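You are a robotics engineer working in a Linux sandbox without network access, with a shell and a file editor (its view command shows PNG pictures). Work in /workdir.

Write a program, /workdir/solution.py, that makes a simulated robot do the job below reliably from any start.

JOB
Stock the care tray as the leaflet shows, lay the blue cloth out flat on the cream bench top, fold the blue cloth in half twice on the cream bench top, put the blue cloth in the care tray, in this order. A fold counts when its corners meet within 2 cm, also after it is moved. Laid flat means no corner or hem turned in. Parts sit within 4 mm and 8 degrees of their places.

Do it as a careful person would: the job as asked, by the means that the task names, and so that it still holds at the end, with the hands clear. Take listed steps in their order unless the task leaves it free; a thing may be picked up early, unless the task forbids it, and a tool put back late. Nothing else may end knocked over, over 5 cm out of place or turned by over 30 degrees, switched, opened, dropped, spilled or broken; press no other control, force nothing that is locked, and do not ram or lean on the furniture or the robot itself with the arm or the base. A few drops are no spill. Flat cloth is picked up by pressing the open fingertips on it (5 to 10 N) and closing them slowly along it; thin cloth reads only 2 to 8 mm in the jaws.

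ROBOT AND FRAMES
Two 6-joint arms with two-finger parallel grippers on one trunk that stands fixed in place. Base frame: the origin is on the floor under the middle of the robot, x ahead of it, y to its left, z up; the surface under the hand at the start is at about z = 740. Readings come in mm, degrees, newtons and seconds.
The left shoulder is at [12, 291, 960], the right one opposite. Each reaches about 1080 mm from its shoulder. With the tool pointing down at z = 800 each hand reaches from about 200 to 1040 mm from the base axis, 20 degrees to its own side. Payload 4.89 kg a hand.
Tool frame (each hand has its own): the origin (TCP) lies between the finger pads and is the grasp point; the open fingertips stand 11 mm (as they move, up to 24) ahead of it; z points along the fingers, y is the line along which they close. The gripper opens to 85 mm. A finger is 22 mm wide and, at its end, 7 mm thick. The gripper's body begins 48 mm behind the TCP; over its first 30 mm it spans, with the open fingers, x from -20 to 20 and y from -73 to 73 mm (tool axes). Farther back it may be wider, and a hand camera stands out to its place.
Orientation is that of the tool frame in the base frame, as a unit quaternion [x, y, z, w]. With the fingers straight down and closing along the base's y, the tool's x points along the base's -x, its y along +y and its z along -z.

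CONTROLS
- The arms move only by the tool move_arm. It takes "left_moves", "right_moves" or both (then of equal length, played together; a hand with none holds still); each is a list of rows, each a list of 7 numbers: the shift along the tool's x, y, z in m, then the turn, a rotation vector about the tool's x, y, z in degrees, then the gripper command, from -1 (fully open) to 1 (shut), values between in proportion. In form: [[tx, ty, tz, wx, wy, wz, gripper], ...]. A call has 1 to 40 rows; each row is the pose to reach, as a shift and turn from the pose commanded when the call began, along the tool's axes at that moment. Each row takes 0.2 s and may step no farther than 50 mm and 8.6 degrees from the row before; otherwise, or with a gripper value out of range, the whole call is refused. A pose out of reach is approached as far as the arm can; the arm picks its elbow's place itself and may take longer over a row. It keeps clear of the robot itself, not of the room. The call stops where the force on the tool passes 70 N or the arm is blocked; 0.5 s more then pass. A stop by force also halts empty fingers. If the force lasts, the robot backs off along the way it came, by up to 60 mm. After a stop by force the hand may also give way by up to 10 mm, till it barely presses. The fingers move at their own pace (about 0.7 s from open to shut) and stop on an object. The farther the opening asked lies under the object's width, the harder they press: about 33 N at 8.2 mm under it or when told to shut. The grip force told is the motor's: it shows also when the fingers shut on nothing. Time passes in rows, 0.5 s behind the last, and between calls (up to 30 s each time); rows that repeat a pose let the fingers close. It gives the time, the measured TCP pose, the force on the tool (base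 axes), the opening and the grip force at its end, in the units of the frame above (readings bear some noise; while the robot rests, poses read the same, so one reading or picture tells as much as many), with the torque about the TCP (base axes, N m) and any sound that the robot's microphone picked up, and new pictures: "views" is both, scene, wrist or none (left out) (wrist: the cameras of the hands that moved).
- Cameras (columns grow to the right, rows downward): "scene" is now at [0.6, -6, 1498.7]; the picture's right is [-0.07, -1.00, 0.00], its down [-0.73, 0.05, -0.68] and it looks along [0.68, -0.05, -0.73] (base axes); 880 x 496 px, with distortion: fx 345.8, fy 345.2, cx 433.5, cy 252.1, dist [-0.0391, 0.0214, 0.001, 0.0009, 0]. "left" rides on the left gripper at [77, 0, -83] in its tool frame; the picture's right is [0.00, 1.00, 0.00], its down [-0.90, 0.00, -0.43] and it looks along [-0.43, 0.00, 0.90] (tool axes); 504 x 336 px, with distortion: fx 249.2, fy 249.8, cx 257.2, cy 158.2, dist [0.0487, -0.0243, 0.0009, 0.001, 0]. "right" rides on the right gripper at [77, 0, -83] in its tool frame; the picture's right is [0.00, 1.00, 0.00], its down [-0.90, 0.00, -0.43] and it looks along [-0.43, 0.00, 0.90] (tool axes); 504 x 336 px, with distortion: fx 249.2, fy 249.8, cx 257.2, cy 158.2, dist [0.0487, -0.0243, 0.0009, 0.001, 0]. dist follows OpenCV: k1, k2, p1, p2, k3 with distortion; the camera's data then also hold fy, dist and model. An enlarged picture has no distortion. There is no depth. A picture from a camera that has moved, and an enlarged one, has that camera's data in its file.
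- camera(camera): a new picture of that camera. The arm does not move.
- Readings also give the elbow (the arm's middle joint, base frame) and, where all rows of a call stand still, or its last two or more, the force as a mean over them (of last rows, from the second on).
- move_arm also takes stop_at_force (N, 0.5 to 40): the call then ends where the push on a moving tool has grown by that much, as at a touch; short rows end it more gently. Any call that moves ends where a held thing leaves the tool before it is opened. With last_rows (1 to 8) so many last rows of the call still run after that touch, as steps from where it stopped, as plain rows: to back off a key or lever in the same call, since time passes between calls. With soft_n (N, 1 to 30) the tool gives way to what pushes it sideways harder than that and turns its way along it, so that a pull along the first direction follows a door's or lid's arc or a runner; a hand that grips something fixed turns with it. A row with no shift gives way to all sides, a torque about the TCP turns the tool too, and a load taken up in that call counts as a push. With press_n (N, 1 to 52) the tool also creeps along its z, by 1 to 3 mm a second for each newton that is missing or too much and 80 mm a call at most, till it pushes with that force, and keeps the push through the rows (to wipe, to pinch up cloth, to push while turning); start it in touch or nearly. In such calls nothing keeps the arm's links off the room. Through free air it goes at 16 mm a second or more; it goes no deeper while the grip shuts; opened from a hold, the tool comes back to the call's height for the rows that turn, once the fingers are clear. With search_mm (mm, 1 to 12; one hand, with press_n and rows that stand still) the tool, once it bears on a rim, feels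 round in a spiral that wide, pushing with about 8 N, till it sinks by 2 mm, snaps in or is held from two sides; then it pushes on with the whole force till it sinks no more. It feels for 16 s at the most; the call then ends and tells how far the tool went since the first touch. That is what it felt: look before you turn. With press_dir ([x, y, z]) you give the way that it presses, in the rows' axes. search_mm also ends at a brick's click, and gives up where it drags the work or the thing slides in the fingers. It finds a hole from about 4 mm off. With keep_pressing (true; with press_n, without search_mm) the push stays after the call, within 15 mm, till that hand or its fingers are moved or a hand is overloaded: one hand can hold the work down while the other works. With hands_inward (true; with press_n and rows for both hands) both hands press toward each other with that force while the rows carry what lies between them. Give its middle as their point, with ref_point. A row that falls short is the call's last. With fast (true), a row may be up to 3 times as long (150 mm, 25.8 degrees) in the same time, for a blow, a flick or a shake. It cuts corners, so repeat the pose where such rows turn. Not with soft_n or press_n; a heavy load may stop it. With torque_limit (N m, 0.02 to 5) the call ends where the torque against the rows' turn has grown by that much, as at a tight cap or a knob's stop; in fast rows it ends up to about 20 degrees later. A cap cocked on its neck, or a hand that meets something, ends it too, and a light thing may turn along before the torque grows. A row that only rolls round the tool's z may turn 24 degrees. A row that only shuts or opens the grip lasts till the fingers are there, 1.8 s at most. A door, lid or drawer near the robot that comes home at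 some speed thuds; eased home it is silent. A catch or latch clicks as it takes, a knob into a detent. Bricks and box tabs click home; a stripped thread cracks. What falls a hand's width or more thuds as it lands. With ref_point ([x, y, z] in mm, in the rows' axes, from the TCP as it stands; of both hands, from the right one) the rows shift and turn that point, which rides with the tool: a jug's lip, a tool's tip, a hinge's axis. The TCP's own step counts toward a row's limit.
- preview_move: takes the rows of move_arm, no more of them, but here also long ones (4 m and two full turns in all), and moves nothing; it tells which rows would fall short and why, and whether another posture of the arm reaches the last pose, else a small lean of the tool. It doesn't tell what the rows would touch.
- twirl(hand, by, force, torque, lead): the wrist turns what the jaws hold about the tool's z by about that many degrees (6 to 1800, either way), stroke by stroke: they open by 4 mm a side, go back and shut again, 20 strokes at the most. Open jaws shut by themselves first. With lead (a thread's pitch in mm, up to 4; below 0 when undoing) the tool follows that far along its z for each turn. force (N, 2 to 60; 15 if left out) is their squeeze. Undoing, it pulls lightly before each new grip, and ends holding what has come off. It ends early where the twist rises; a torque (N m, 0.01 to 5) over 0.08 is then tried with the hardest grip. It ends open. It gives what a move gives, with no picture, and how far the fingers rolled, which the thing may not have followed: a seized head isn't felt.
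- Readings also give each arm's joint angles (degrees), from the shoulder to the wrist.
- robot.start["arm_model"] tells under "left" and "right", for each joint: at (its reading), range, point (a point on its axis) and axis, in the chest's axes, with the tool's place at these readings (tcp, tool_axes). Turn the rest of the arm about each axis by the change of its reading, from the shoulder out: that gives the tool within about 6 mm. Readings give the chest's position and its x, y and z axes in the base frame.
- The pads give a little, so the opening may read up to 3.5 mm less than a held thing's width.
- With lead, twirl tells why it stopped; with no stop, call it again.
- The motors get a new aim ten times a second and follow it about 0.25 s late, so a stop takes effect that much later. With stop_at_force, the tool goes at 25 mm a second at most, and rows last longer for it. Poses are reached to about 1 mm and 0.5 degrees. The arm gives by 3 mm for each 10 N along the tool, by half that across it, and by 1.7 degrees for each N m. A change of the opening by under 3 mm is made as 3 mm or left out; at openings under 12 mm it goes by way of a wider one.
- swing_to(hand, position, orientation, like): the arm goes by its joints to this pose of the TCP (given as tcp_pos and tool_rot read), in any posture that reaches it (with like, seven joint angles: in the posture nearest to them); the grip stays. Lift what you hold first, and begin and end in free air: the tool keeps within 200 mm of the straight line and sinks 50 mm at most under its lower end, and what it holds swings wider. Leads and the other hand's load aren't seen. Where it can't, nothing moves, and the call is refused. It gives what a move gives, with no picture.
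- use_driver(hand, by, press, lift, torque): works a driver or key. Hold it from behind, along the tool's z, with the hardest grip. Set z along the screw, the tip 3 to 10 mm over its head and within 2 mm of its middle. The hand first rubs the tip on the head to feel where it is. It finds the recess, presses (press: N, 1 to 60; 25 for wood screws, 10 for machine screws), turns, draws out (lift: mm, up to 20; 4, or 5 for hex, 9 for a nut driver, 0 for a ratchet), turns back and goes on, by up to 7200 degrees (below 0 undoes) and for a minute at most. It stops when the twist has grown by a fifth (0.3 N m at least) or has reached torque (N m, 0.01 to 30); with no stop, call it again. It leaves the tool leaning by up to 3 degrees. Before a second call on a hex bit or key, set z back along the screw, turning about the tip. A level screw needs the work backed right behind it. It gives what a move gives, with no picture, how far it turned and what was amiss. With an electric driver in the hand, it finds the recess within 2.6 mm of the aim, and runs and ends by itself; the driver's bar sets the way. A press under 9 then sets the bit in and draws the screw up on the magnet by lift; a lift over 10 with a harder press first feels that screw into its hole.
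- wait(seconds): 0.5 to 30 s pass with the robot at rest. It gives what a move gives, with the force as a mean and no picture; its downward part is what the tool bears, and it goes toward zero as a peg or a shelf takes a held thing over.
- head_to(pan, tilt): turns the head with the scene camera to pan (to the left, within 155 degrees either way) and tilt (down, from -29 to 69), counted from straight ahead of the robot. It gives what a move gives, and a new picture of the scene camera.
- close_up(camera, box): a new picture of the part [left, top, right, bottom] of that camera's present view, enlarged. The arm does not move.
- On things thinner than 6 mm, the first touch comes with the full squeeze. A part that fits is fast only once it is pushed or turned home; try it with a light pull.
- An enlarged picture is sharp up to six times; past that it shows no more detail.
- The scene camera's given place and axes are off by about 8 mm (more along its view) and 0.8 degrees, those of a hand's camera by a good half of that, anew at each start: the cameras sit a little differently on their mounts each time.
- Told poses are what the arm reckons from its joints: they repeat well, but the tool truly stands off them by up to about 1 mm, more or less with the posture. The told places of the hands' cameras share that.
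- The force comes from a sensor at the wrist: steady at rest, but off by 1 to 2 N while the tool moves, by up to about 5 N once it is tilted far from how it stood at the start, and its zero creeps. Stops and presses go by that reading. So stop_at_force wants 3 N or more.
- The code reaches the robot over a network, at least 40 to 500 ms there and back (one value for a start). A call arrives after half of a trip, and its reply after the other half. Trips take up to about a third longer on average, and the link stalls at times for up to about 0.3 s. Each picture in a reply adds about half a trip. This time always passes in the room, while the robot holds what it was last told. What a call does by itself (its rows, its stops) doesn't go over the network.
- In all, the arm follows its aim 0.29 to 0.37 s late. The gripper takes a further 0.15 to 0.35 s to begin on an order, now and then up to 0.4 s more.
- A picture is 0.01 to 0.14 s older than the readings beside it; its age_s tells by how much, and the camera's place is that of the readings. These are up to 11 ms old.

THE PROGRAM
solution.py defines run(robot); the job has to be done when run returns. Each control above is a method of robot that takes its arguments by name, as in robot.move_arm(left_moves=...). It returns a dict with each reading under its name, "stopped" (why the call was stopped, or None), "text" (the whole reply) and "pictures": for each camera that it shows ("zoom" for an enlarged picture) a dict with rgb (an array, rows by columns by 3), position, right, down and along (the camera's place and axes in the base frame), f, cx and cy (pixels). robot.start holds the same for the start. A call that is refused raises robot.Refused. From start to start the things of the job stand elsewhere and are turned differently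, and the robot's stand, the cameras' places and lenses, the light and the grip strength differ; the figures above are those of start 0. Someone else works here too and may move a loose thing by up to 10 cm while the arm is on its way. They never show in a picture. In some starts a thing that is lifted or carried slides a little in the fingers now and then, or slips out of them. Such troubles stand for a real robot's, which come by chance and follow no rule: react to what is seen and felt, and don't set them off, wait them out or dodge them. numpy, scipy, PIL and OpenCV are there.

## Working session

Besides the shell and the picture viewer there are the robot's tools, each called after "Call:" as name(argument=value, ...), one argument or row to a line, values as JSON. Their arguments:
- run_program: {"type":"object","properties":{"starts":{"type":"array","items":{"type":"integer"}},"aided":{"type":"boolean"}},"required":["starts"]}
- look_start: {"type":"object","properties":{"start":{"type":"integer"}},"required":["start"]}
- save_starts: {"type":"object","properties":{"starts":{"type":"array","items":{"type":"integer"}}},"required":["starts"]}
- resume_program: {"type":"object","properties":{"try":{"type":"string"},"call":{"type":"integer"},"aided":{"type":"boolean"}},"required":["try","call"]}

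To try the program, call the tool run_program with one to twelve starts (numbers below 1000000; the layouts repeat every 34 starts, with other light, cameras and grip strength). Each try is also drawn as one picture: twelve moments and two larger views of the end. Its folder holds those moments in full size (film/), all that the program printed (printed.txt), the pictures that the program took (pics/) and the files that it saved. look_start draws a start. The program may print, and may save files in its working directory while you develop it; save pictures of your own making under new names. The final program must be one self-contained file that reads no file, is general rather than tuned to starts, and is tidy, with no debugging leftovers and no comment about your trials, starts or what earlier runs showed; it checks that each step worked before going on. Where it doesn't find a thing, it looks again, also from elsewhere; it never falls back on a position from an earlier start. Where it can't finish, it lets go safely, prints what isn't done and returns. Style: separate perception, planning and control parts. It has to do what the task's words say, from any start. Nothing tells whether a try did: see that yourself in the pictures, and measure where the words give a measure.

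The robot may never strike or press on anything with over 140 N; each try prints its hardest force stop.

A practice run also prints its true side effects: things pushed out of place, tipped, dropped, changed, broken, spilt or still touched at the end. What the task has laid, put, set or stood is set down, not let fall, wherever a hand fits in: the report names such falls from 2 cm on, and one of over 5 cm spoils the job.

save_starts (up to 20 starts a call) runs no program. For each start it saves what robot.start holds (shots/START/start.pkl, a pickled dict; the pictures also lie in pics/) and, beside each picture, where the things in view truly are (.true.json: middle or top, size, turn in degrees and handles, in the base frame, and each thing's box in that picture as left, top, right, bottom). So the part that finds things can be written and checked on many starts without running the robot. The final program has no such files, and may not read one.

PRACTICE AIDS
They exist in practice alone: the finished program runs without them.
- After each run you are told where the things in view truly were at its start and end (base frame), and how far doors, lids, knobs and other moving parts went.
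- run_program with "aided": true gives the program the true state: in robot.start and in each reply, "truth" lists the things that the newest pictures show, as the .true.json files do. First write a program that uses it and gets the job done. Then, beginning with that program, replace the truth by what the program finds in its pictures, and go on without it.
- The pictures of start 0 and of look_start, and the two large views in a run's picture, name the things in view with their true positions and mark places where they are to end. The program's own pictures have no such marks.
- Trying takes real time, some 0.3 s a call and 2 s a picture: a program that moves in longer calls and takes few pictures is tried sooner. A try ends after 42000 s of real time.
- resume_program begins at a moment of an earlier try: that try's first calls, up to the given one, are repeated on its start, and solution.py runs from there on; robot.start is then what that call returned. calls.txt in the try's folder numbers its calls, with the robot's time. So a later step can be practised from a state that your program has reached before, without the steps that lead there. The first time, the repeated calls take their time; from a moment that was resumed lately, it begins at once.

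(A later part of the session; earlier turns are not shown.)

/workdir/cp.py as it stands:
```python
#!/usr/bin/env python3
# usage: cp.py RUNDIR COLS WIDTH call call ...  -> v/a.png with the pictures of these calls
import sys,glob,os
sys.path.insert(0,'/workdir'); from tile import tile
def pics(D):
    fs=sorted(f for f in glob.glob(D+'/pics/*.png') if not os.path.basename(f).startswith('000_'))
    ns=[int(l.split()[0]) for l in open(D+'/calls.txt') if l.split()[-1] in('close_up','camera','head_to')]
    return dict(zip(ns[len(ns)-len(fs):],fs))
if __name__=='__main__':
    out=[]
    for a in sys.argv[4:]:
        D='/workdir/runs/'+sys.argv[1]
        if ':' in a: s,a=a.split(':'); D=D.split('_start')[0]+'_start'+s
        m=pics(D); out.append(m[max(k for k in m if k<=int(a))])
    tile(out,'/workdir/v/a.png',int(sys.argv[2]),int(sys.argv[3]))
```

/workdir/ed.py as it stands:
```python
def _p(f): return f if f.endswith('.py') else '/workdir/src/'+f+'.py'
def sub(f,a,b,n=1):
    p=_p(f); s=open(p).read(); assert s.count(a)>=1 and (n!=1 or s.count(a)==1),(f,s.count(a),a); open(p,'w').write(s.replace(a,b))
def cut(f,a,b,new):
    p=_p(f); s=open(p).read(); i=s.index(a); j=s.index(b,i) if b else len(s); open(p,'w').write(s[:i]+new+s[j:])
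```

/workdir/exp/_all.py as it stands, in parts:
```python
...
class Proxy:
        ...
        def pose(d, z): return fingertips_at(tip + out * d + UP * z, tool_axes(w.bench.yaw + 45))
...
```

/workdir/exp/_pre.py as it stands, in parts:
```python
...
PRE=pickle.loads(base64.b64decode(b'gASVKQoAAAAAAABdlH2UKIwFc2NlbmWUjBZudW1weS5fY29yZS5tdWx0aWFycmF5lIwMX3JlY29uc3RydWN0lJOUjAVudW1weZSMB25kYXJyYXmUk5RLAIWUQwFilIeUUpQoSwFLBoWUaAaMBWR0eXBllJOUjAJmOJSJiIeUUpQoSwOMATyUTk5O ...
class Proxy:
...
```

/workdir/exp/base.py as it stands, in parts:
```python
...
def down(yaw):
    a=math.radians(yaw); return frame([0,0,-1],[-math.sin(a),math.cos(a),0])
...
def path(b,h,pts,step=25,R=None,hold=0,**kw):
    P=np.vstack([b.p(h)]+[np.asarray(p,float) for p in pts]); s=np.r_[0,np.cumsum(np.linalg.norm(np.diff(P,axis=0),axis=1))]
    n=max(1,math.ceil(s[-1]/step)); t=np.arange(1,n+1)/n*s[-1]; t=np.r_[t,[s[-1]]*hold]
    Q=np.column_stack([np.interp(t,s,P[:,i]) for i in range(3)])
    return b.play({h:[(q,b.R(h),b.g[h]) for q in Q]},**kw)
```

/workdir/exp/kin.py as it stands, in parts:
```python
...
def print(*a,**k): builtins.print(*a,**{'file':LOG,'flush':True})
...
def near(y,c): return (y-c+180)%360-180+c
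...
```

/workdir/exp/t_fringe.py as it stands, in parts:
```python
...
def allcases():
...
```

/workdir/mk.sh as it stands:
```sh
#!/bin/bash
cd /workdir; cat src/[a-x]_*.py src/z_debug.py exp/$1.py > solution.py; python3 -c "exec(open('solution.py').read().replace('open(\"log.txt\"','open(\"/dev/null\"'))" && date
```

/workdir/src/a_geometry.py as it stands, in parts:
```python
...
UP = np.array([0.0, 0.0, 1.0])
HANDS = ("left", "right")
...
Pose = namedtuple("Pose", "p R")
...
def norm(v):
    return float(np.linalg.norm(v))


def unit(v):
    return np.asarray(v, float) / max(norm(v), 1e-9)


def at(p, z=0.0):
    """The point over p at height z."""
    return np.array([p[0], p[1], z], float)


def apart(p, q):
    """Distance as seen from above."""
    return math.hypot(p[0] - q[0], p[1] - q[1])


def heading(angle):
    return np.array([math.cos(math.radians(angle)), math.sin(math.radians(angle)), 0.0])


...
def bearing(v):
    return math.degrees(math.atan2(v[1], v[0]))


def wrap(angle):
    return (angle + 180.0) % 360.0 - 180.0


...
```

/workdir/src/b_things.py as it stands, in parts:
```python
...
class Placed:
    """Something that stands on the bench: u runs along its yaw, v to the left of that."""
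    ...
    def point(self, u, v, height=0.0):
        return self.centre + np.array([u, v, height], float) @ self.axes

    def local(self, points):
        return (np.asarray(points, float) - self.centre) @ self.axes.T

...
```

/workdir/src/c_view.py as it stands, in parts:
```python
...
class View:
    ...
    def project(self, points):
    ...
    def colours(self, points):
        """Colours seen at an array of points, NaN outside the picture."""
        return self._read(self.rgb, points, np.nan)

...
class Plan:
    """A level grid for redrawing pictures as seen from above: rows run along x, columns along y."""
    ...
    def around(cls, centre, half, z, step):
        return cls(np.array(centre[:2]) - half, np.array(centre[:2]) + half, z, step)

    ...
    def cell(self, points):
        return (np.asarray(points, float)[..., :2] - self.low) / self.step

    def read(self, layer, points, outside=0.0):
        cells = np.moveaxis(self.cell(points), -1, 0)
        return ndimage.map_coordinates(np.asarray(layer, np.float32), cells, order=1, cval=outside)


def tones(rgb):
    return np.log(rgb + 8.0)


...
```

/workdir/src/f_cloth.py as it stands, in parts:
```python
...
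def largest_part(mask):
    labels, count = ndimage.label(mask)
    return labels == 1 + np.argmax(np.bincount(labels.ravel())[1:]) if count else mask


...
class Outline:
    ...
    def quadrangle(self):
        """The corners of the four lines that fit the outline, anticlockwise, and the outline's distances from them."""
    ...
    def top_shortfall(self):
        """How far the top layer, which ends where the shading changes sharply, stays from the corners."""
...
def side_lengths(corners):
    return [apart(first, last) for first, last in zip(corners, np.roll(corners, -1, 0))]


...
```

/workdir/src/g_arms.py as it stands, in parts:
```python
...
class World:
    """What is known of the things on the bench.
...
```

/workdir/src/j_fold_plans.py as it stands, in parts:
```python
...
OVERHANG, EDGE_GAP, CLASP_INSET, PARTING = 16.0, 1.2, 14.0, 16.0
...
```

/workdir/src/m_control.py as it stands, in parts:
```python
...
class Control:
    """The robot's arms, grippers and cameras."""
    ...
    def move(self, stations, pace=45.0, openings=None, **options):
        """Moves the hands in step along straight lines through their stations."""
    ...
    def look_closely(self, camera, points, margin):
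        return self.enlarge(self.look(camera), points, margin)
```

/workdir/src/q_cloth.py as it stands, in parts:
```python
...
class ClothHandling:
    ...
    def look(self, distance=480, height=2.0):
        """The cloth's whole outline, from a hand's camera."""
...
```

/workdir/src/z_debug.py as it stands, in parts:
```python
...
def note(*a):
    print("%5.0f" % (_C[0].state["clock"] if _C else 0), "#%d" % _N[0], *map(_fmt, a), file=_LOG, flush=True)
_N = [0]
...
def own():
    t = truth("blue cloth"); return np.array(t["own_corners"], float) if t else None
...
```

View /workdir/v/a.png

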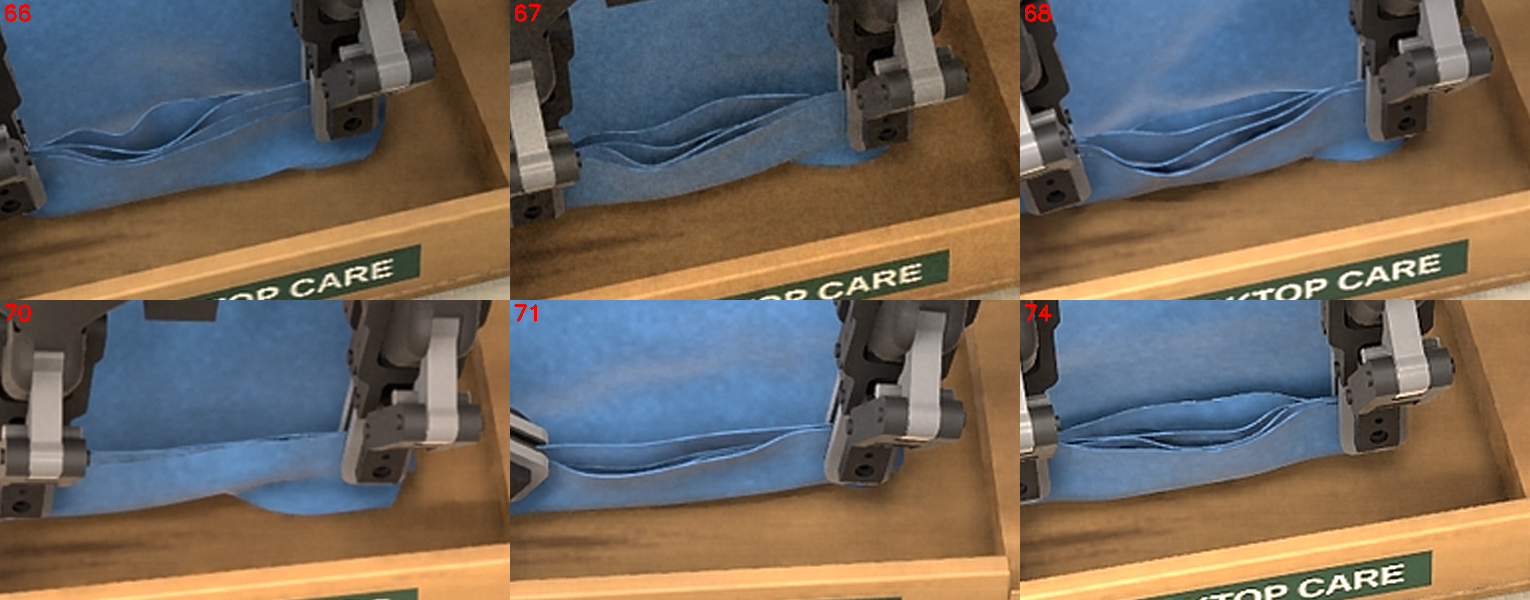

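```bash
cd /workdir && cat > exp/d1.py <<'EOF'
VARIANTS = dict(
 A=((136, 134), (114, 112), (76, 84), (41, 50), (16, 12), (0, 9)),
 D=((140,134),(138,120),(95,114),(60,86),(30,50),(8,14),(0,9)),
 C=((215,140),(150,90),(100,70),(60,52),(25,30),(12,12),(0,9)),
 B=((215,140),(150,118),(100,92),(60,62),(25,30),(12,12),(0,9)))
def run(robot):
  try:
    T = robot.head_to(pan=-10, tilt=48)["truth"]
    c = [t for t in T if t["name"] == "care tray" and "centre" in t][0]
    (mounts, refs, pl), st, stocked = min(PRE, key=lambda e: apart(e[0][2][1][0], c["centre"]) * 0.1 + abs(wrap(e[0][2][1][1] - c["yaw"])))
    world = World(); control = Control(Proxy(robot, {**robot.start, **st}), world); control.mounts = mounts; _N[0] = 1
    control.asked = dict.fromkeys(HANDS, 0.0)
    P = {h: control.pose(h) for h in HANDS}
    F = Placed(at((P["left"].p + P["right"].p) / 2, 746), wrap(c["yaw"] + 90) if abs(wrap(c["yaw"] + 90)) < 45 else c["yaw"] - 90)
    def go(way, pace): 
        r = control.move({h: [Pose(P[h].p + u * F.axes[0] + (z - 9) * UP, P[h].R) for u, z in way] for h in HANDS}, pace)
        if r: note(r)
    rows = []
    def side():
        v = control.look("right"); return cv2.resize((v.rgb[:, 100:404, ::-1] * 1.5).clip(0, 255).astype(np.uint8), (217, 240))
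    def front():
        m = F.point(0, -20, 10); v = control.look_closely("scene", m, 100); q = v.project(m); k = v.focal[0] / norm(m - v.eye)
        return cv2.warpAffine((v.rgb[:, :, ::-1] * 1.7).clip(0, 255).astype(np.uint8), np.array([[2.4 / k, 0, 200 - q[0] * 2.4 / k], [0, 2.4 / k, 140 - q[1] * 2.4 / k]]), (400, 240))
    for name, way in VARIANTS.items():
        go([(60, 110), (90, 175), (way[0][0], 175)], 22); go(way[:1], 14); row = [side()]
        go(way[1:3], 14); row.append(side()); go(way[3:-2], 14); go(way[-2:], 10); row += [side(), front()]
        row = np.hstack(row); cv2.putText(row, name, (3, 24), 0, 0.9, (0, 0, 255), 2); rows.append(row)
    cv2.imwrite("exp.png", np.vstack(rows))
    note("hang", F.local(own()))
    control.move({h: [Pose(P[h].p - 8 * F.axes[0], P[h].R)] for h in HANDS}, 2.1, dict.fromkeys(HANDS, PARTING))
    go([(-14, 16), (-27, 19), (-27, 70)], 8); control.look("scene"); C = own()
    print("end", F.local(C).round().tolist(), np.linalg.norm(C[:, None] - C[None], axis=2).max().round())
  except Exception: print(traceback.format_exc())
EOF
./res.sh d1 077_start66 077_start67 077_start68 077_start70 077_start71
```

```text
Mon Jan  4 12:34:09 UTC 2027
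```

Call:
resume_program(
  try="077_start70",
  call=451,
  aided=true,
)

```text
start 70: the program ran to its end; ended at 719 s after 44 calls; force stops 0; side effects: none; picture: runs/078_start70/film.png
truly, at the start (base frame, mm): care tray middle [654.0, -105.0, 760.0], turned -93.0 degrees; worktop oil bottle middle [717.0, -393.0, 793.0], turned -23.0 degrees; wood soap bottle middle [629.0, -412.0, 789.0], turned -64.0 degrees; beeswax jar middle [867.0, -240.0, 766.0], turned -28.0 degrees; touch-up stick middle [845.0, 21.0, 775.0], turned -83.0 degrees; touch-up pen middle [809.0, 86.0, 776.0], turned -92.0 degrees; blue cloth middle [702.0, 305.0, 757.0], its own corners [[629.0, 402.0, 741.0], [664.0, 311.0, 743.0], [813.0, 267.0, 741.0], [689.0, 310.0, 780.0]], 19% lying open; cream bench top top [880.0, 100.0, 740.0], turned -90.0 degrees; care tray top [657.0, -59.0, 746.0], turned -93.0 degrees
truly, at the end (base frame, mm): care tray middle [654.0, -105.0, 760.0], turned -93.0 degrees; wood soap bottle middle [675.0, -211.0, 795.0], turned -90.0 degrees; beeswax jar middle [618.0, -208.0, 772.0], turned -92.0 degrees; touch-up stick middle [564.0, -179.0, 781.0], turned -133.0 degrees; touch-up pen middle [561.0, -233.0, 782.0], turned 178.0 degrees; blue cloth middle [650.0, -57.0, 749.0], its own corners [[577.0, -129.0, 753.0], [589.0, -121.0, 752.0], [575.0, -125.0, 747.0], [578.0, -121.0, 748.0]], 26% lying open; cream bench top top [880.0, 100.0, 740.0], turned -90.0 degrees; care tray top [657.0, -59.0, 746.0], turned -93.0 degrees
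end [[-28.0, -72.0, 7.0], [-16.0, -63.0, 6.0], [-30.0, -68.0, 1.0], [-27.0, -64.0, 2.0]] 15.0
```

View /workdir/runs/078_start70/exp.png

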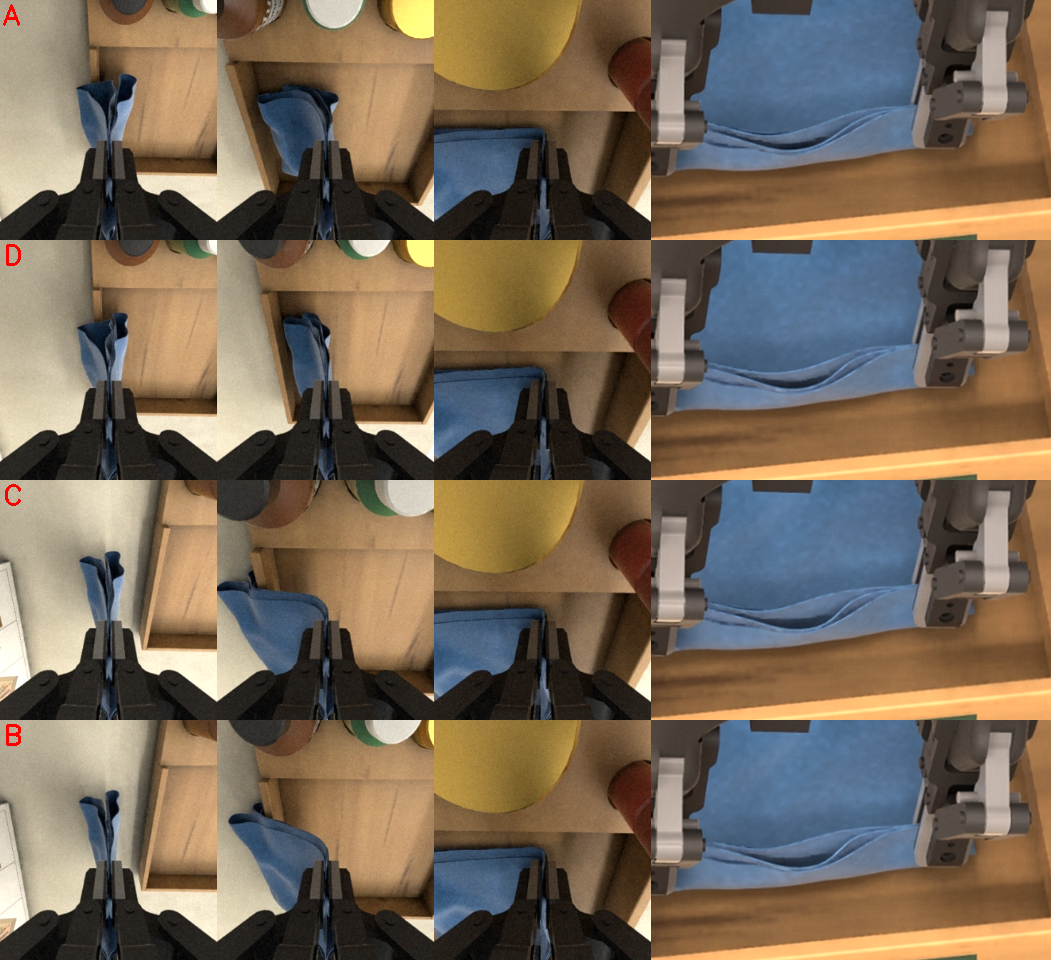

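Call:
resume_program(
  try="077_start66",
  call=434,
  aided=true,
)

```text
start 66: the program ran to its end; ended at 822 s after 44 calls; force stops 0; side effects: none; picture: runs/079_start66/film.png
truly, at the start (base frame, mm): care tray middle [630.0, -137.0, 760.0], turned -86.0 degrees; worktop oil bottle middle [671.0, -550.0, 793.0], turned -157.0 degrees; wood soap bottle middle [791.0, -14.0, 789.0], turned -64.0 degrees; beeswax jar middle [724.0, -435.0, 766.0], turned 84.0 degrees; touch-up stick middle [826.0, -206.0, 775.0], turned -151.0 degrees; touch-up pen middle [893.0, -1.0, 776.0], turned -56.0 degrees; blue cloth middle [710.0, 195.0, 757.0], its own corners [[683.0, 304.0, 741.0], [684.0, 194.0, 741.0], [807.0, 80.0, 746.0], [646.0, 237.0, 743.0]], 25% lying open; cream bench top top [880.0, 0.0, 740.0], turned -90.0 degrees; care tray top [627.0, -91.0, 746.0], turned -86.0 degrees; care kit leaflet middle [1088.0, -199.0, 873.0], turned -107.0 degrees
truly, at the end (base frame, mm): care tray middle [630.0, -137.0, 760.0], turned -86.0 degrees; worktop oil bottle middle [714.0, -237.0, 799.0], turned -86.0 degrees; wood soap bottle middle [662.0, -240.0, 795.0], turned -85.0 degrees; beeswax jar middle [606.0, -244.0, 772.0], turned -86.0 degrees; touch-up stick middle [548.0, -222.0, 781.0], turned 171.0 degrees; touch-up pen middle [552.0, -273.0, 782.0], turned -136.0 degrees; blue cloth middle [621.0, -94.0, 749.0], its own corners [[562.0, -170.0, 750.0], [558.0, -162.0, 757.0], [553.0, -170.0, 749.0], [559.0, -170.0, 751.0]], 26% lying open; cream bench top top [880.0, 0.0, 740.0], turned -90.0 degrees; care tray top [627.0, -91.0, 746.0], turned -86.0 degrees
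end [[-26.0, -74.0, 4.0], [-29.0, -66.0, 11.0], [-35.0, -74.0, 3.0], [-29.0, -74.0, 5.0]] 12.0
```

View /workdir/runs/079_start66/exp.png

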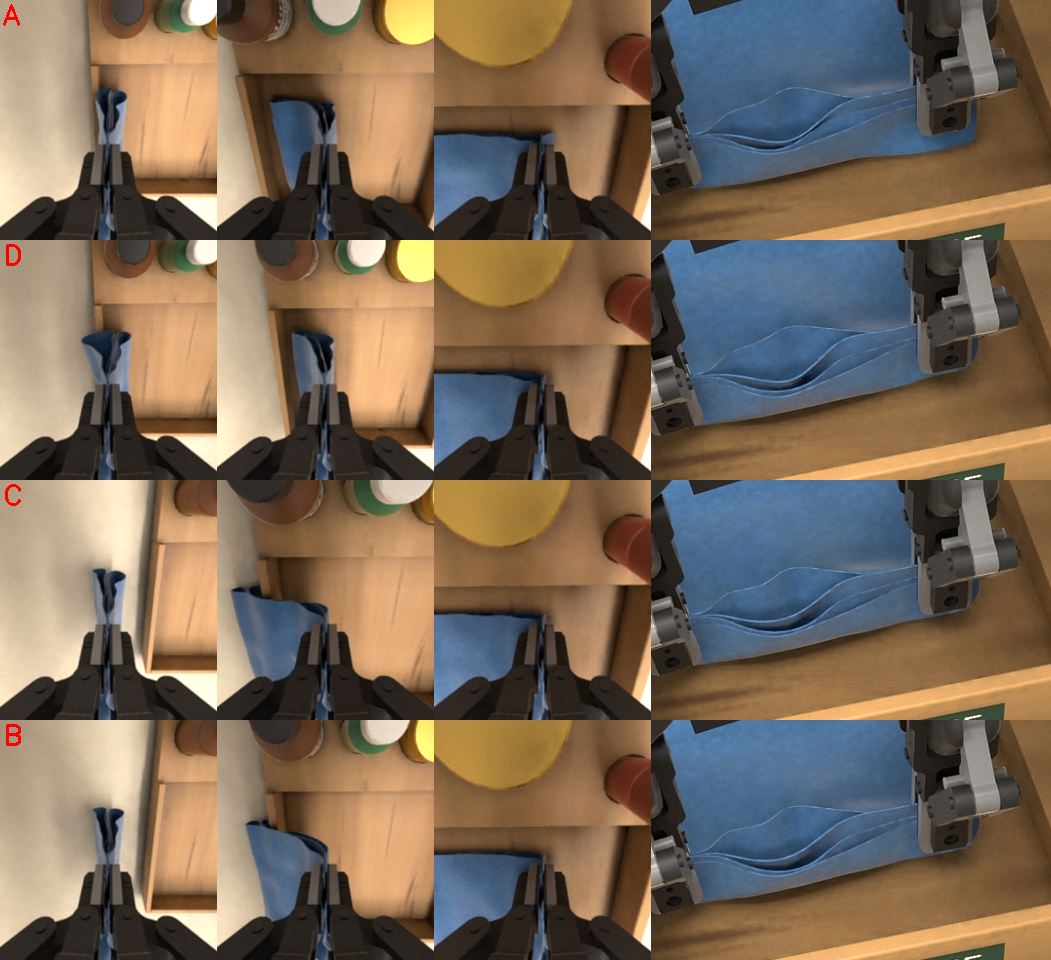

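Call:
resume_program(
  try="077_start67",
  call=431,
  aided=true,
)

```text
start 67: the program ran to its end; ended at 729 s after 44 calls; force stops 0; side effects: none; picture: runs/080_start67/film.png
truly, at the start (base frame, mm): care tray middle [628.0, -160.0, 760.0], turned -89.0 degrees; worktop oil bottle middle [840.0, -249.0, 793.0], turned -178.0 degrees; wood soap bottle middle [844.0, -174.0, 789.0], turned 121.0 degrees; beeswax jar middle [649.0, -440.0, 766.0], turned -82.0 degrees; touch-up stick middle [923.0, -396.0, 775.0], turned 78.0 degrees; touch-up pen middle [915.0, -101.0, 776.0], turned -80.0 degrees; blue cloth middle [719.0, 216.0, 758.0], its own corners [[705.0, 331.0, 741.0], [697.0, 222.0, 741.0], [805.0, 92.0, 743.0], [655.0, 248.0, 741.0]], 28% lying open; cream bench top top [880.0, 0.0, 740.0], turned -90.0 degrees; care tray top [627.0, -114.0, 746.0], turned -89.0 degrees
truly, at the end (base frame, mm): care tray middle [628.0, -160.0, 760.0], turned -89.0 degrees; worktop oil bottle middle [707.0, -264.0, 799.0], turned -87.0 degrees; wood soap bottle middle [656.0, -264.0, 795.0], turned -89.0 degrees; beeswax jar middle [598.0, -265.0, 772.0], turned -87.0 degrees; touch-up stick middle [541.0, -240.0, 781.0], turned 58.0 degrees; touch-up pen middle [544.0, -293.0, 782.0], turned -50.0 degrees; blue cloth middle [618.0, -113.0, 749.0], its own corners [[554.0, -190.0, 747.0], [540.0, -173.0, 753.0], [545.0, -180.0, 747.0], [555.0, -179.0, 753.0]], 28% lying open; cream bench top top [880.0, 0.0, 740.0], turned -90.0 degrees; care tray top [627.0, -114.0, 746.0], turned -89.0 degrees
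end [[-28.0, -76.0, 1.0], [-42.0, -59.0, 7.0], [-37.0, -66.0, 1.0], [-27.0, -65.0, 7.0]] 23.0
```

Call:
resume_program(
  try="077_start68",
  call=462,
  aided=true,
)

```text
start 68: the program ran to its end; ended at 821 s after 44 calls; force stops 0; side effects: none; picture: runs/081_start68/film.png
truly, at the start (base frame, mm): care tray middle [657.0, -250.0, 760.0], turned -94.0 degrees; worktop oil bottle middle [721.0, -503.0, 793.0], turned 64.0 degrees; wood soap bottle middle [525.0, -538.0, 789.0], turned -122.0 degrees; beeswax jar middle [616.0, -499.0, 766.0], turned 174.0 degrees; touch-up stick middle [866.0, -277.0, 775.0], turned 145.0 degrees; touch-up pen middle [886.0, -156.0, 776.0], turned -83.0 degrees; blue cloth middle [673.0, 76.0, 758.0], its own corners [[610.0, 171.0, 741.0], [649.0, 75.0, 741.0], [789.0, 17.0, 741.0], [631.0, 72.0, 782.0]], 20% lying open; cream bench top top [880.0, -100.0, 740.0], turned -90.0 degrees; care tray top [661.0, -204.0, 746.0], turned -94.0 degrees
truly, at the end (base frame, mm): care tray middle [657.0, -250.0, 760.0], turned -94.0 degrees; worktop oil bottle middle [727.0, -361.0, 799.0], turned -93.0 degrees; wood soap bottle middle [675.0, -357.0, 795.0], turned -89.0 degrees; beeswax jar middle [619.0, -354.0, 772.0], turned -93.0 degrees; touch-up stick middle [565.0, -323.0, 781.0], turned 115.0 degrees; touch-up pen middle [562.0, -374.0, 782.0], turned -63.0 degrees; blue cloth middle [646.0, -202.0, 749.0], its own corners [[580.0, -269.0, 756.0], [582.0, -274.0, 755.0], [571.0, -268.0, 754.0], [570.0, -263.0, 754.0]], 27% lying open; cream bench top top [880.0, -100.0, 740.0], turned -90.0 degrees; care tray top [661.0, -204.0, 746.0], turned -94.0 degrees
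end [[-31.0, -71.0, 10.0], [-29.0, -76.0, 9.0], [-40.0, -71.0, 8.0], [-41.0, -66.0, 8.0]] 16.0
```

```bash
cd /workdir && python3 -c "
import cv2,numpy as np
cv2.imwrite('v/a.png',cv2.resize(np.hstack([cv2.imread('runs/%s/exp.png'%r)[:,217:] for r in ('080_start67','081_start68')]),None,fx=.85,fy=.85,interpolation=cv2.INTER_AREA))"
```

```text
(no output)
```

View /workdir/v/a.png

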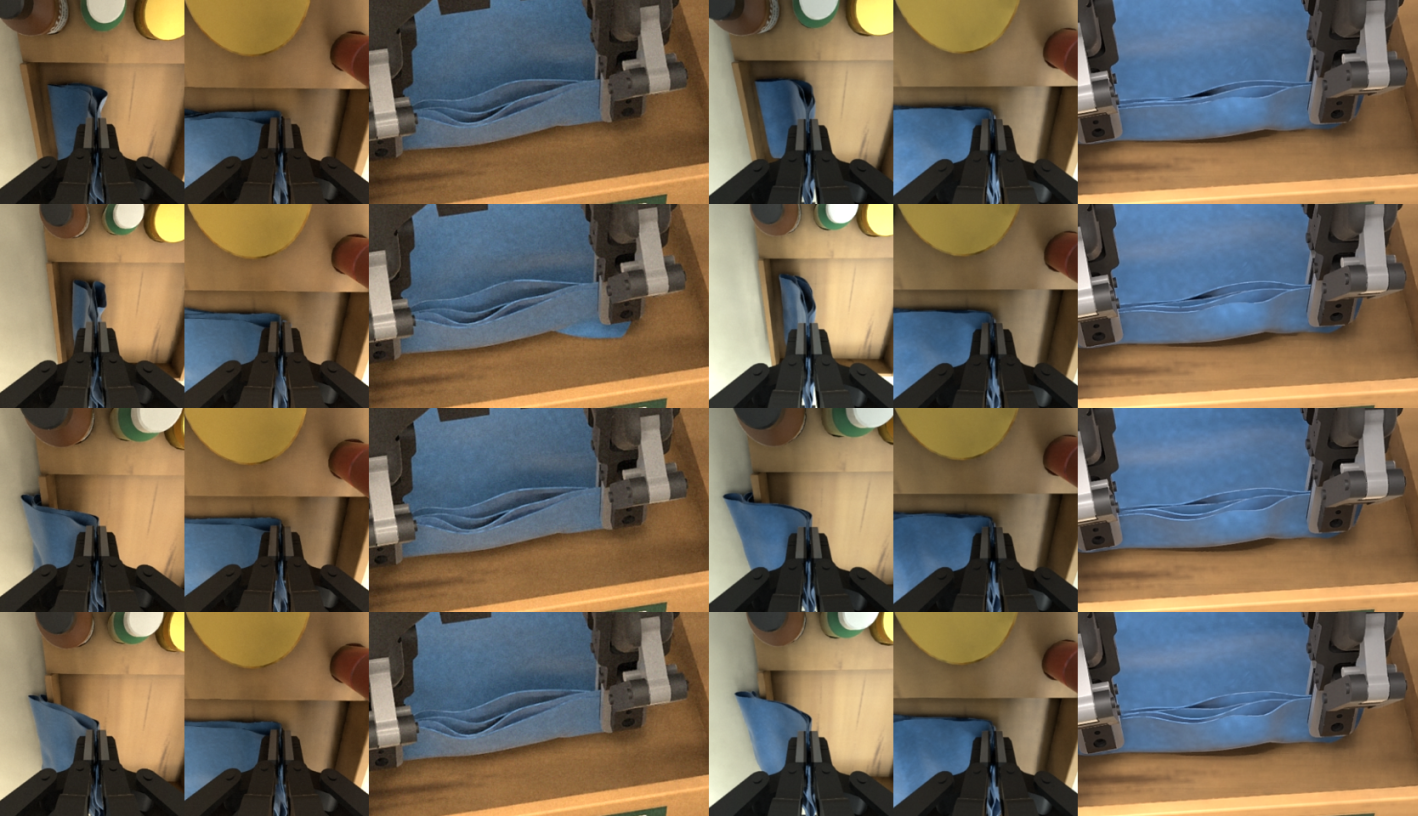

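```bash
cd /workdir && python3 - <<'EOF'
s=open('exp/d1.py').read()
head=s[:s.index('    for name, way in VARIANTS')]
open('exp/d_head.py','w').write(head+'''    way = VARIANTS["C"]
    go([(60, 110), (90, 175), (way[0][0], 175)], 22); go(way[:-2], 14); go(way[-2:], 10)
    def snap(tag):
        m = F.point(-15, -50, 10); v = control.look_closely("scene", m, 75); q = v.project(m); k = v.focal[0] / norm(m - v.eye)
        im = cv2.warpAffine((v.rgb[:, :, ::-1] * 1.7).clip(0, 255).astype(np.uint8), np.array([[3 / k, 0, 170 - q[0] * 3 / k], [0, 3 / k, 130 - q[1] * 3 / k]]), (340, 240))
        cv2.putText(im, tag, (3, 24), 0, 0.7, (0, 0, 255), 2); rows.append(im); C = own()
        print(tag, F.local(C).round().astype(int).tolist(), np.linalg.norm(C[:, None] - C[None], axis=2).max().round())
        R = rows + [im * 0] * (-len(rows) % 4); cv2.imwrite("exp.png", np.vstack([np.hstack(R[i:i + 4]) for i in range(0, len(R), 4)]))
    def opn(u, z, w, pace=2.1): control.move({h: [Pose(P[h].p + u * F.axes[0] + (z - 9) * UP, P[h].R)] for h in HANDS}, pace, dict.fromkeys(HANDS, w))
''')
EOF
cat > dx.sh <<'EOF'
#!/bin/bash
cd /workdir; (cat exp/d_head.py; echo "    $1"; echo "  except Exception: print(traceback.format_exc())") > exp/d2.py; ./res.sh d2 077_start66 077_start67 077_start68 077_start70 077_start71 077_start69
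EOF
chmod +x dx.sh; ./dx.sh 'snap("down"); opn(-8, 9, 16); snap("open"); go([(-14, 16)], 8); snap("14"); go([(-20, 17.5)], 8); snap("20"); go([(-27, 19)], 8); snap("27"); go([(-27, 30)], 8); snap("up30"); go([(-27, 70)], 8); snap("end")'
```

```text
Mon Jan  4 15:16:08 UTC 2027
```

Call:
resume_program(
  try="077_start67",
  call=431,
  aided=true,
)

```text
start 67: the program ran to its end; ended at 693 s after 24 calls; force stops 0; side effects: none; picture: runs/082_start67/film.png
truly, at the start (base frame, mm): care tray middle [628.0, -160.0, 760.0], turned -89.0 degrees; worktop oil bottle middle [840.0, -249.0, 793.0], turned -178.0 degrees; wood soap bottle middle [844.0, -174.0, 789.0], turned 121.0 degrees; beeswax jar middle [649.0, -440.0, 766.0], turned -82.0 degrees; touch-up stick middle [923.0, -396.0, 775.0], turned 78.0 degrees; touch-up pen middle [915.0, -101.0, 776.0], turned -80.0 degrees; blue cloth middle [719.0, 216.0, 758.0], its own corners [[705.0, 331.0, 741.0], [697.0, 222.0, 741.0], [805.0, 92.0, 743.0], [655.0, 248.0, 741.0]], 28% lying open; cream bench top top [880.0, 0.0, 740.0], turned -90.0 degrees; care tray top [627.0, -114.0, 746.0], turned -89.0 degrees
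truly, at the end (base frame, mm): care tray middle [628.0, -160.0, 760.0], turned -89.0 degrees; worktop oil bottle middle [707.0, -264.0, 799.0], turned -87.0 degrees; wood soap bottle middle [656.0, -264.0, 795.0], turned -89.0 degrees; beeswax jar middle [598.0, -265.0, 772.0], turned -87.0 degrees; touch-up stick middle [541.0, -240.0, 781.0], turned 58.0 degrees; touch-up pen middle [544.0, -293.0, 782.0], turned -50.0 degrees; blue cloth middle [618.0, -113.0, 749.0], its own corners [[553.0, -189.0, 748.0], [542.0, -174.0, 754.0], [540.0, -175.0, 751.0], [553.0, -179.0, 753.0]], 28% lying open; care tray top [627.0, -114.0, 746.0], turned -89.0 degrees
down [[1, -72, 31], [0, -61, 35], [-1, -64, 32], [1, -62, 32]] 12.0
open [[-10, -72, 33], [-11, -55, 41], [-12, -56, 39], [-7, -63, 32]] 19.0
14 [[-16, -71, 30], [-19, -53, 36], [-20, -54, 35], [-14, -62, 29]] 19.0
20 [[-21, -71, 27], [-24, -53, 32], [-25, -53, 31], [-19, -62, 26]] 19.0
27 [[-29, -75, 2], [-40, -60, 8], [-42, -61, 5], [-29, -65, 7]] 20.0
up30 [[-29, -75, 2], [-40, -60, 8], [-42, -61, 5], [-29, -65, 7]] 20.0
end [[-29, -75, 2], [-40, -60, 8], [-42, -61, 5], [-29, -65, 7]] 20.0
```

```bash
cd /workdir && cp $(ls -d runs/* | tail -1)/exp.png v/a.png; ls -d runs/* | tail -1
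```

```text
runs/082_start67
```

View /workdir/v/a.png

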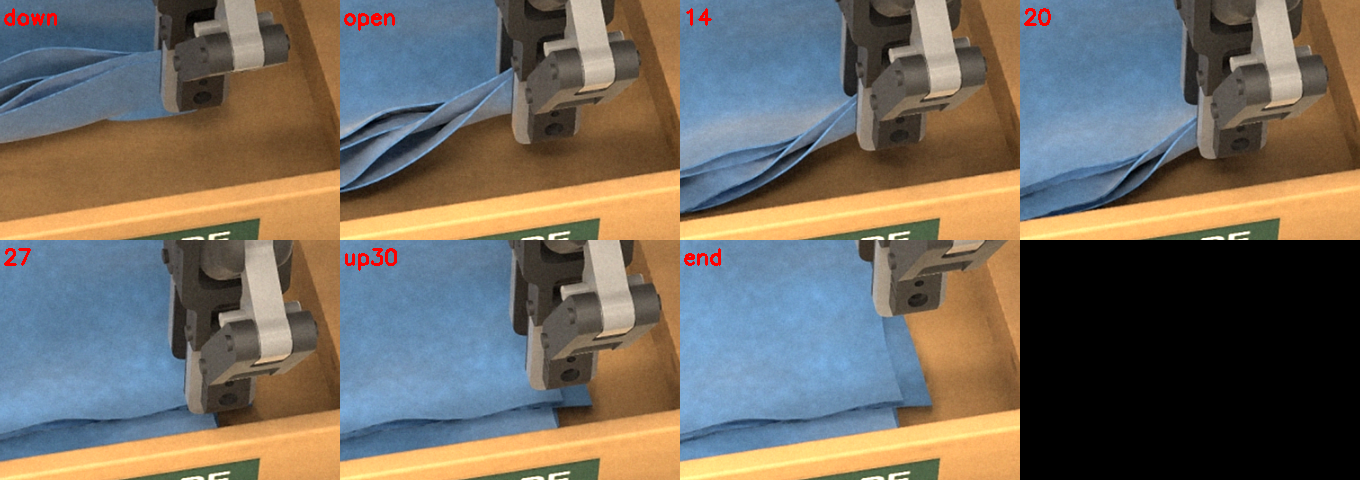

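```bash
cd /workdir && python3 - <<'EOF'
from ed import *
sub('exp/d_head.py','''    way = VARIANTS["C"]
    go([(60, 110), (90, 175), (way[0][0], 175)], 22); go(way[:-2], 14); go(way[-2:], 10)
''','''    def down(way): go([(60, 110), (90, 175), (way[0][0], 175)], 22); go(way[:-2], 14); go(way[-2:], 10)
''')
EOF
./dx.sh 'down(((215,140),(150,90),(100,70),(65,50),(40,24))); snap("40"); go([(28,12)],10); snap("28"); go([(14,10)],10); snap("14"); go([(0,9)],10); snap("down"); opn(-8, 9, 16); snap("open"); go([(-14, 16),(-27, 19),(-27, 70)], 8); snap("end")'
```

```text
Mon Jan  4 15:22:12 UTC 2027
```

Call:
resume_program(
  try="077_start67",
  call=431,
  aided=true,
)

```text
start 67: the program ran to its end; ended at 693 s after 21 calls; force stops 0; side effects: none; picture: runs/083_start67/film.png
truly, at the start (base frame, mm): care tray middle [628.0, -160.0, 760.0], turned -89.0 degrees; worktop oil bottle middle [840.0, -249.0, 793.0], turned -178.0 degrees; wood soap bottle middle [844.0, -174.0, 789.0], turned 121.0 degrees; beeswax jar middle [649.0, -440.0, 766.0], turned -82.0 degrees; touch-up stick middle [923.0, -396.0, 775.0], turned 78.0 degrees; touch-up pen middle [915.0, -101.0, 776.0], turned -80.0 degrees; blue cloth middle [719.0, 216.0, 758.0], its own corners [[705.0, 331.0, 741.0], [697.0, 222.0, 741.0], [805.0, 92.0, 743.0], [655.0, 248.0, 741.0]], 28% lying open; cream bench top top [880.0, 0.0, 740.0], turned -90.0 degrees; care tray top [627.0, -114.0, 746.0], turned -89.0 degrees
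truly, at the end (base frame, mm): care tray middle [628.0, -160.0, 760.0], turned -89.0 degrees; worktop oil bottle middle [707.0, -264.0, 799.0], turned -87.0 degrees; wood soap bottle middle [656.0, -264.0, 795.0], turned -89.0 degrees; beeswax jar middle [598.0, -265.0, 772.0], turned -87.0 degrees; touch-up stick middle [541.0, -240.0, 781.0], turned 58.0 degrees; touch-up pen middle [544.0, -293.0, 782.0], turned -50.0 degrees; blue cloth middle [617.0, -113.0, 749.0], its own corners [[553.0, -190.0, 748.0], [542.0, -175.0, 753.0], [540.0, -176.0, 751.0], [553.0, -179.0, 753.0]], 28% lying open; care tray top [627.0, -114.0, 746.0], turned -89.0 degrees
40 [[41, -73, 46], [40, -62, 50], [40, -64, 47], [41, -63, 47]] 12.0
28 [[29, -72, 35], [28, -62, 39], [28, -64, 36], [29, -62, 36]] 11.0
14 [[15, -73, 31], [14, -62, 35], [14, -65, 33], [15, -63, 33]] 12.0
down [[1, -73, 31], [0, -62, 35], [-1, -64, 32], [1, -62, 33]] 12.0
open [[-10, -72, 32], [-11, -56, 41], [-12, -56, 40], [-7, -64, 32]] 18.0
end [[-29, -76, 2], [-40, -61, 7], [-42, -62, 5], [-29, -65, 7]] 19.0
```

```bash
cd /workdir && ./dx.sh 'down(((215,140),(150,90),(100,70),(65,50),(30,28),(0,20))); snap("down"); opn(-14, 20, 28); snap("open"); go([(-22, 22),(-22, 70)], 8); snap("end")'
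```

```text
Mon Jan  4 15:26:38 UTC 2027
```

Call:
resume_program(
  try="077_start67",
  call=431,
  aided=true,
)

```text
start 67: the program ran to its end; ended at 688 s after 12 calls; force stops 0; side effects: none; picture: runs/084_start67/film.png
truly, at the start (base frame, mm): care tray middle [628.0, -160.0, 760.0], turned -89.0 degrees; worktop oil bottle middle [840.0, -249.0, 793.0], turned -178.0 degrees; wood soap bottle middle [844.0, -174.0, 789.0], turned 121.0 degrees; beeswax jar middle [649.0, -440.0, 766.0], turned -82.0 degrees; touch-up stick middle [923.0, -396.0, 775.0], turned 78.0 degrees; touch-up pen middle [915.0, -101.0, 776.0], turned -80.0 degrees; blue cloth middle [719.0, 216.0, 758.0], its own corners [[705.0, 331.0, 741.0], [697.0, 222.0, 741.0], [805.0, 92.0, 743.0], [655.0, 248.0, 741.0]], 28% lying open; cream bench top top [880.0, 0.0, 740.0], turned -90.0 degrees; care tray top [627.0, -114.0, 746.0], turned -89.0 degrees
truly, at the end (base frame, mm): care tray middle [628.0, -160.0, 760.0], turned -89.0 degrees; worktop oil bottle middle [707.0, -264.0, 799.0], turned -87.0 degrees; wood soap bottle middle [656.0, -264.0, 795.0], turned -89.0 degrees; beeswax jar middle [598.0, -265.0, 772.0], turned -87.0 degrees; touch-up stick middle [541.0, -240.0, 781.0], turned 58.0 degrees; touch-up pen middle [544.0, -293.0, 782.0], turned -50.0 degrees; blue cloth middle [614.0, -113.0, 749.0], its own corners [[551.0, -190.0, 748.0], [539.0, -177.0, 752.0], [537.0, -179.0, 749.0], [549.0, -181.0, 753.0]], 27% lying open; care tray top [627.0, -114.0, 746.0], turned -89.0 degrees
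down [[1, -73, 42], [0, -62, 45], [0, -65, 43], [2, -63, 43]] 11.0
open [[-22, -72, 28], [-24, -57, 32], [-25, -58, 31], [-22, -63, 29]] 16.0
end [[-31, -76, 2], [-43, -63, 6], [-45, -64, 3], [-33, -67, 7]] 18.0
```

```bash
cd /workdir && python3 -c "
import cv2,numpy as np
cv2.imwrite('v/a.png',np.vstack([cv2.imread('runs/%s/exp.png'%r) for r in ('083_start67','084_start67')]))"
```

```text
(no output)
```

View /workdir/v/a.png

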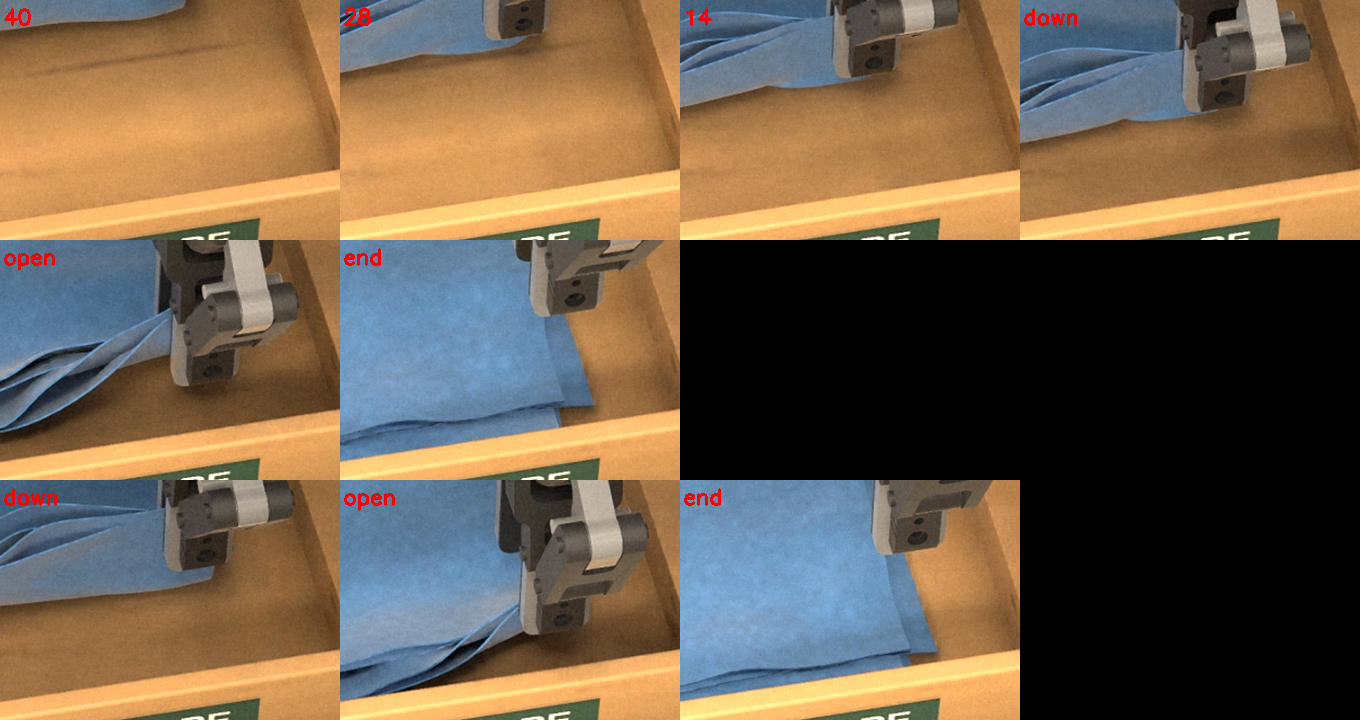

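```bash
cd /workdir && python3 - <<'EOF'
from ed import *
sub('cp.py',"startswith('000_'))\n","startswith('000_')); fs.sort(key=lambda f:int(os.path.basename(f).split('_')[0]))\n")
EOF
cat > exp/t_spread.py <<'EOF'
import sys; sys.path.insert(0,'/workdir/exp')
from t_fringe import *
def spreads(o):
    plan = Plan.around(o.centre, 175, o.centre[2], 0.5)
    border = plan.cell(o.points)[:, ::-1].round().astype(np.int32)
    inside = cv2.fillPoly(np.zeros(plan.points.shape[:2], np.uint8), [border], 1) > 0
    shading = np.nan_to_num(tones(o.view.colours(plan.points)[..., 1:].mean(-1)))
    even = ndimage.gaussian_gradient_magnitude(shading, 2.4) < 0.03 * plan.step
    top = plan.points[ndimage.binary_dilation(largest_part(ndimage.binary_opening(inside & even, iterations=2)),np.ones((3,3)),iterations=4)]
    out=[]; Q=o.quadrangle()[0]
    for i,c in enumerate(Q):
        b=bearing(unit(c-Q[i-1])+unit(c-Q[(i+1)%4])); near=o.points[np.linalg.norm(o.points-c,axis=1)<35]
        T=[near[np.argmax(near@heading(b+t))] for t in(-30,30)]+[top[np.argmax(top@heading(b))]]
        out.append(max(side_lengths(np.array(T))))
    return np.array(out),Q
R=[]
for name,k,gap,v,o in allcases():
    s,Q=spreads(o); R.append((k,-gap,name,s,Q,o))
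for k,g,name,s,Q,o in sorted(R,key=lambda r:r[:3]):
    if k==3: print(name,-g,'s%.0f/%.0f c%.0f'%(s[np.argmin(Q[:,0]+Q[:,1]*(-1 if name.endswith('83') else 1))],s.max(),o.top_shortfall()),end=' | ')
for K in 1,2: print('\n',K,[(-g,int(s.max())) for k,g,name,s,Q,o in sorted(R,key=lambda r:r[:3]) if k==K])
EOF
python3 exp/t_spread.py
```

```text
076/63 33 s31/31 c27 | 075/50 31 s32/32 c14 | 077/67 25 s27/27 c20 | 077/70 22 s20/20 c15 | 077/68 21 s23/23 c12 | 077/71 21 s22/22 c16 | 077/66 20 s15/15 c8 | 077/68 20 s22/22 c19 | 077/69 20 s4/6 c6 | 076/57 19 s19/19 c16 | 075/44 18 s18/18 c17 | 076/64 16 s8/8 c12 | 076/65 16 s8/8 c13 | 077/67 16 s14/14 c15 | 077/95 16 s9/9 c11 | 075/51 15 s14/14 c17 | 077/75 15 s7/9 c11 | 075/47 14 s4/5 c5 | 075/48 14 s16/16 c13 | 075/53 14 s11/11 c10 | 075/55 14 s3/11 c10 | 076/60 14 s12/12 c9 | 075/46 13 s8/11 c13 | 076/56 13 s11/11 c13 | 076/61 13 s9/9 c11 | 077/72 13 s9/9 c10 | 075/48 12 s10/10 c12 | 075/50 12 s9/9 c14 | 077/73 12 s13/13 c14 | 075/45 11 s11/11 c9 | 075/52 11 s14/14 c12 | 076/59 11 s6/9 c5 | 076/62 11 s6/6 c8 | 077/74 11 s10/10 c7 | 077/76 11 s13/22 c9 | 076/83 10 s11/11 c7 | 075/54 9 s5/8 c5 | 076/58 8 s8/8 c6 | 076/77 8 s8/13 c11 | 072/32 -1 s15/15 c11 | 072/33 -1 s6/6 c8 | 072/34 -1 s17/17 c17 | 072/35 -1 s3/6 c5 | 072/36 -1 s5/22 c6 | 072/37 -1 s6/26 c11 | 072/37 -1 s10/10 c7 | 072/38 -1 s5/5 c8 | 072/39 -1 s9/10 c9 | 072/40 -1 s4/5 c6 | 072/41 -1 s5/9 c10 | 072/42 -1 s3/6 c6 | 
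 1 [(22, 3), (22, 4), (21, 11), (21, 11), (21, 3), (20, 9), (20, 28), (19, 5), (18, 11), (18, 6), (17, 12), (17, 13), (16, 13), (16, 8), (15, 4), (14, 6), (14, 7), (14, 7), (14, 18), (13, 4), (13, 8), (13, 10), (12, 16), (12, 6), (11, 10), (11, 5), (11, 3), (10, 8), (10, 7), (10, 8), (9, 4), (9, 14), (9, 3), (9, 5), (8, 5), (8, 11), (8, 15), (7, 5), (6, 16), (5, 8), (4, 7), (-1, 13), (-1, 6), (-1, 17), (-1, 4), (-1, 24), (-1, 6), (-1, 8), (-1, 7), (-1, 4), (-1, 7), (-1, 20), (-1, 5)]

 2 [(168, 9), (25, 20), (24, 15), (22, 13), (21, 6), (20, 5), (19, 5), (18, 16), (18, 14), (17, 21), (17, 15), (16, 9), (16, 9), (16, 15), (16, 10), (15, 8), (15, 7), (14, 10), (14, 6), (14, 12), (14, 13), (13, 13), (13, 7), (13, 5), (12, 8), (12, 10), (12, 12), (12, 25), (12, 14), (12, 8), (12, 14), (11, 18), (10, 9), (9, 5), (9, 12), (9, 12), (9, 8), (9, 5), (8, 4), (7, 7), (-1, 10), (-1, 8), (-1, 23), (-1, 11), (-1, 19), (-1, 18), (-1, 9), (-1, 3), (-1, 16), (-1, 9), (-1, 13), (-1, 12)]
```

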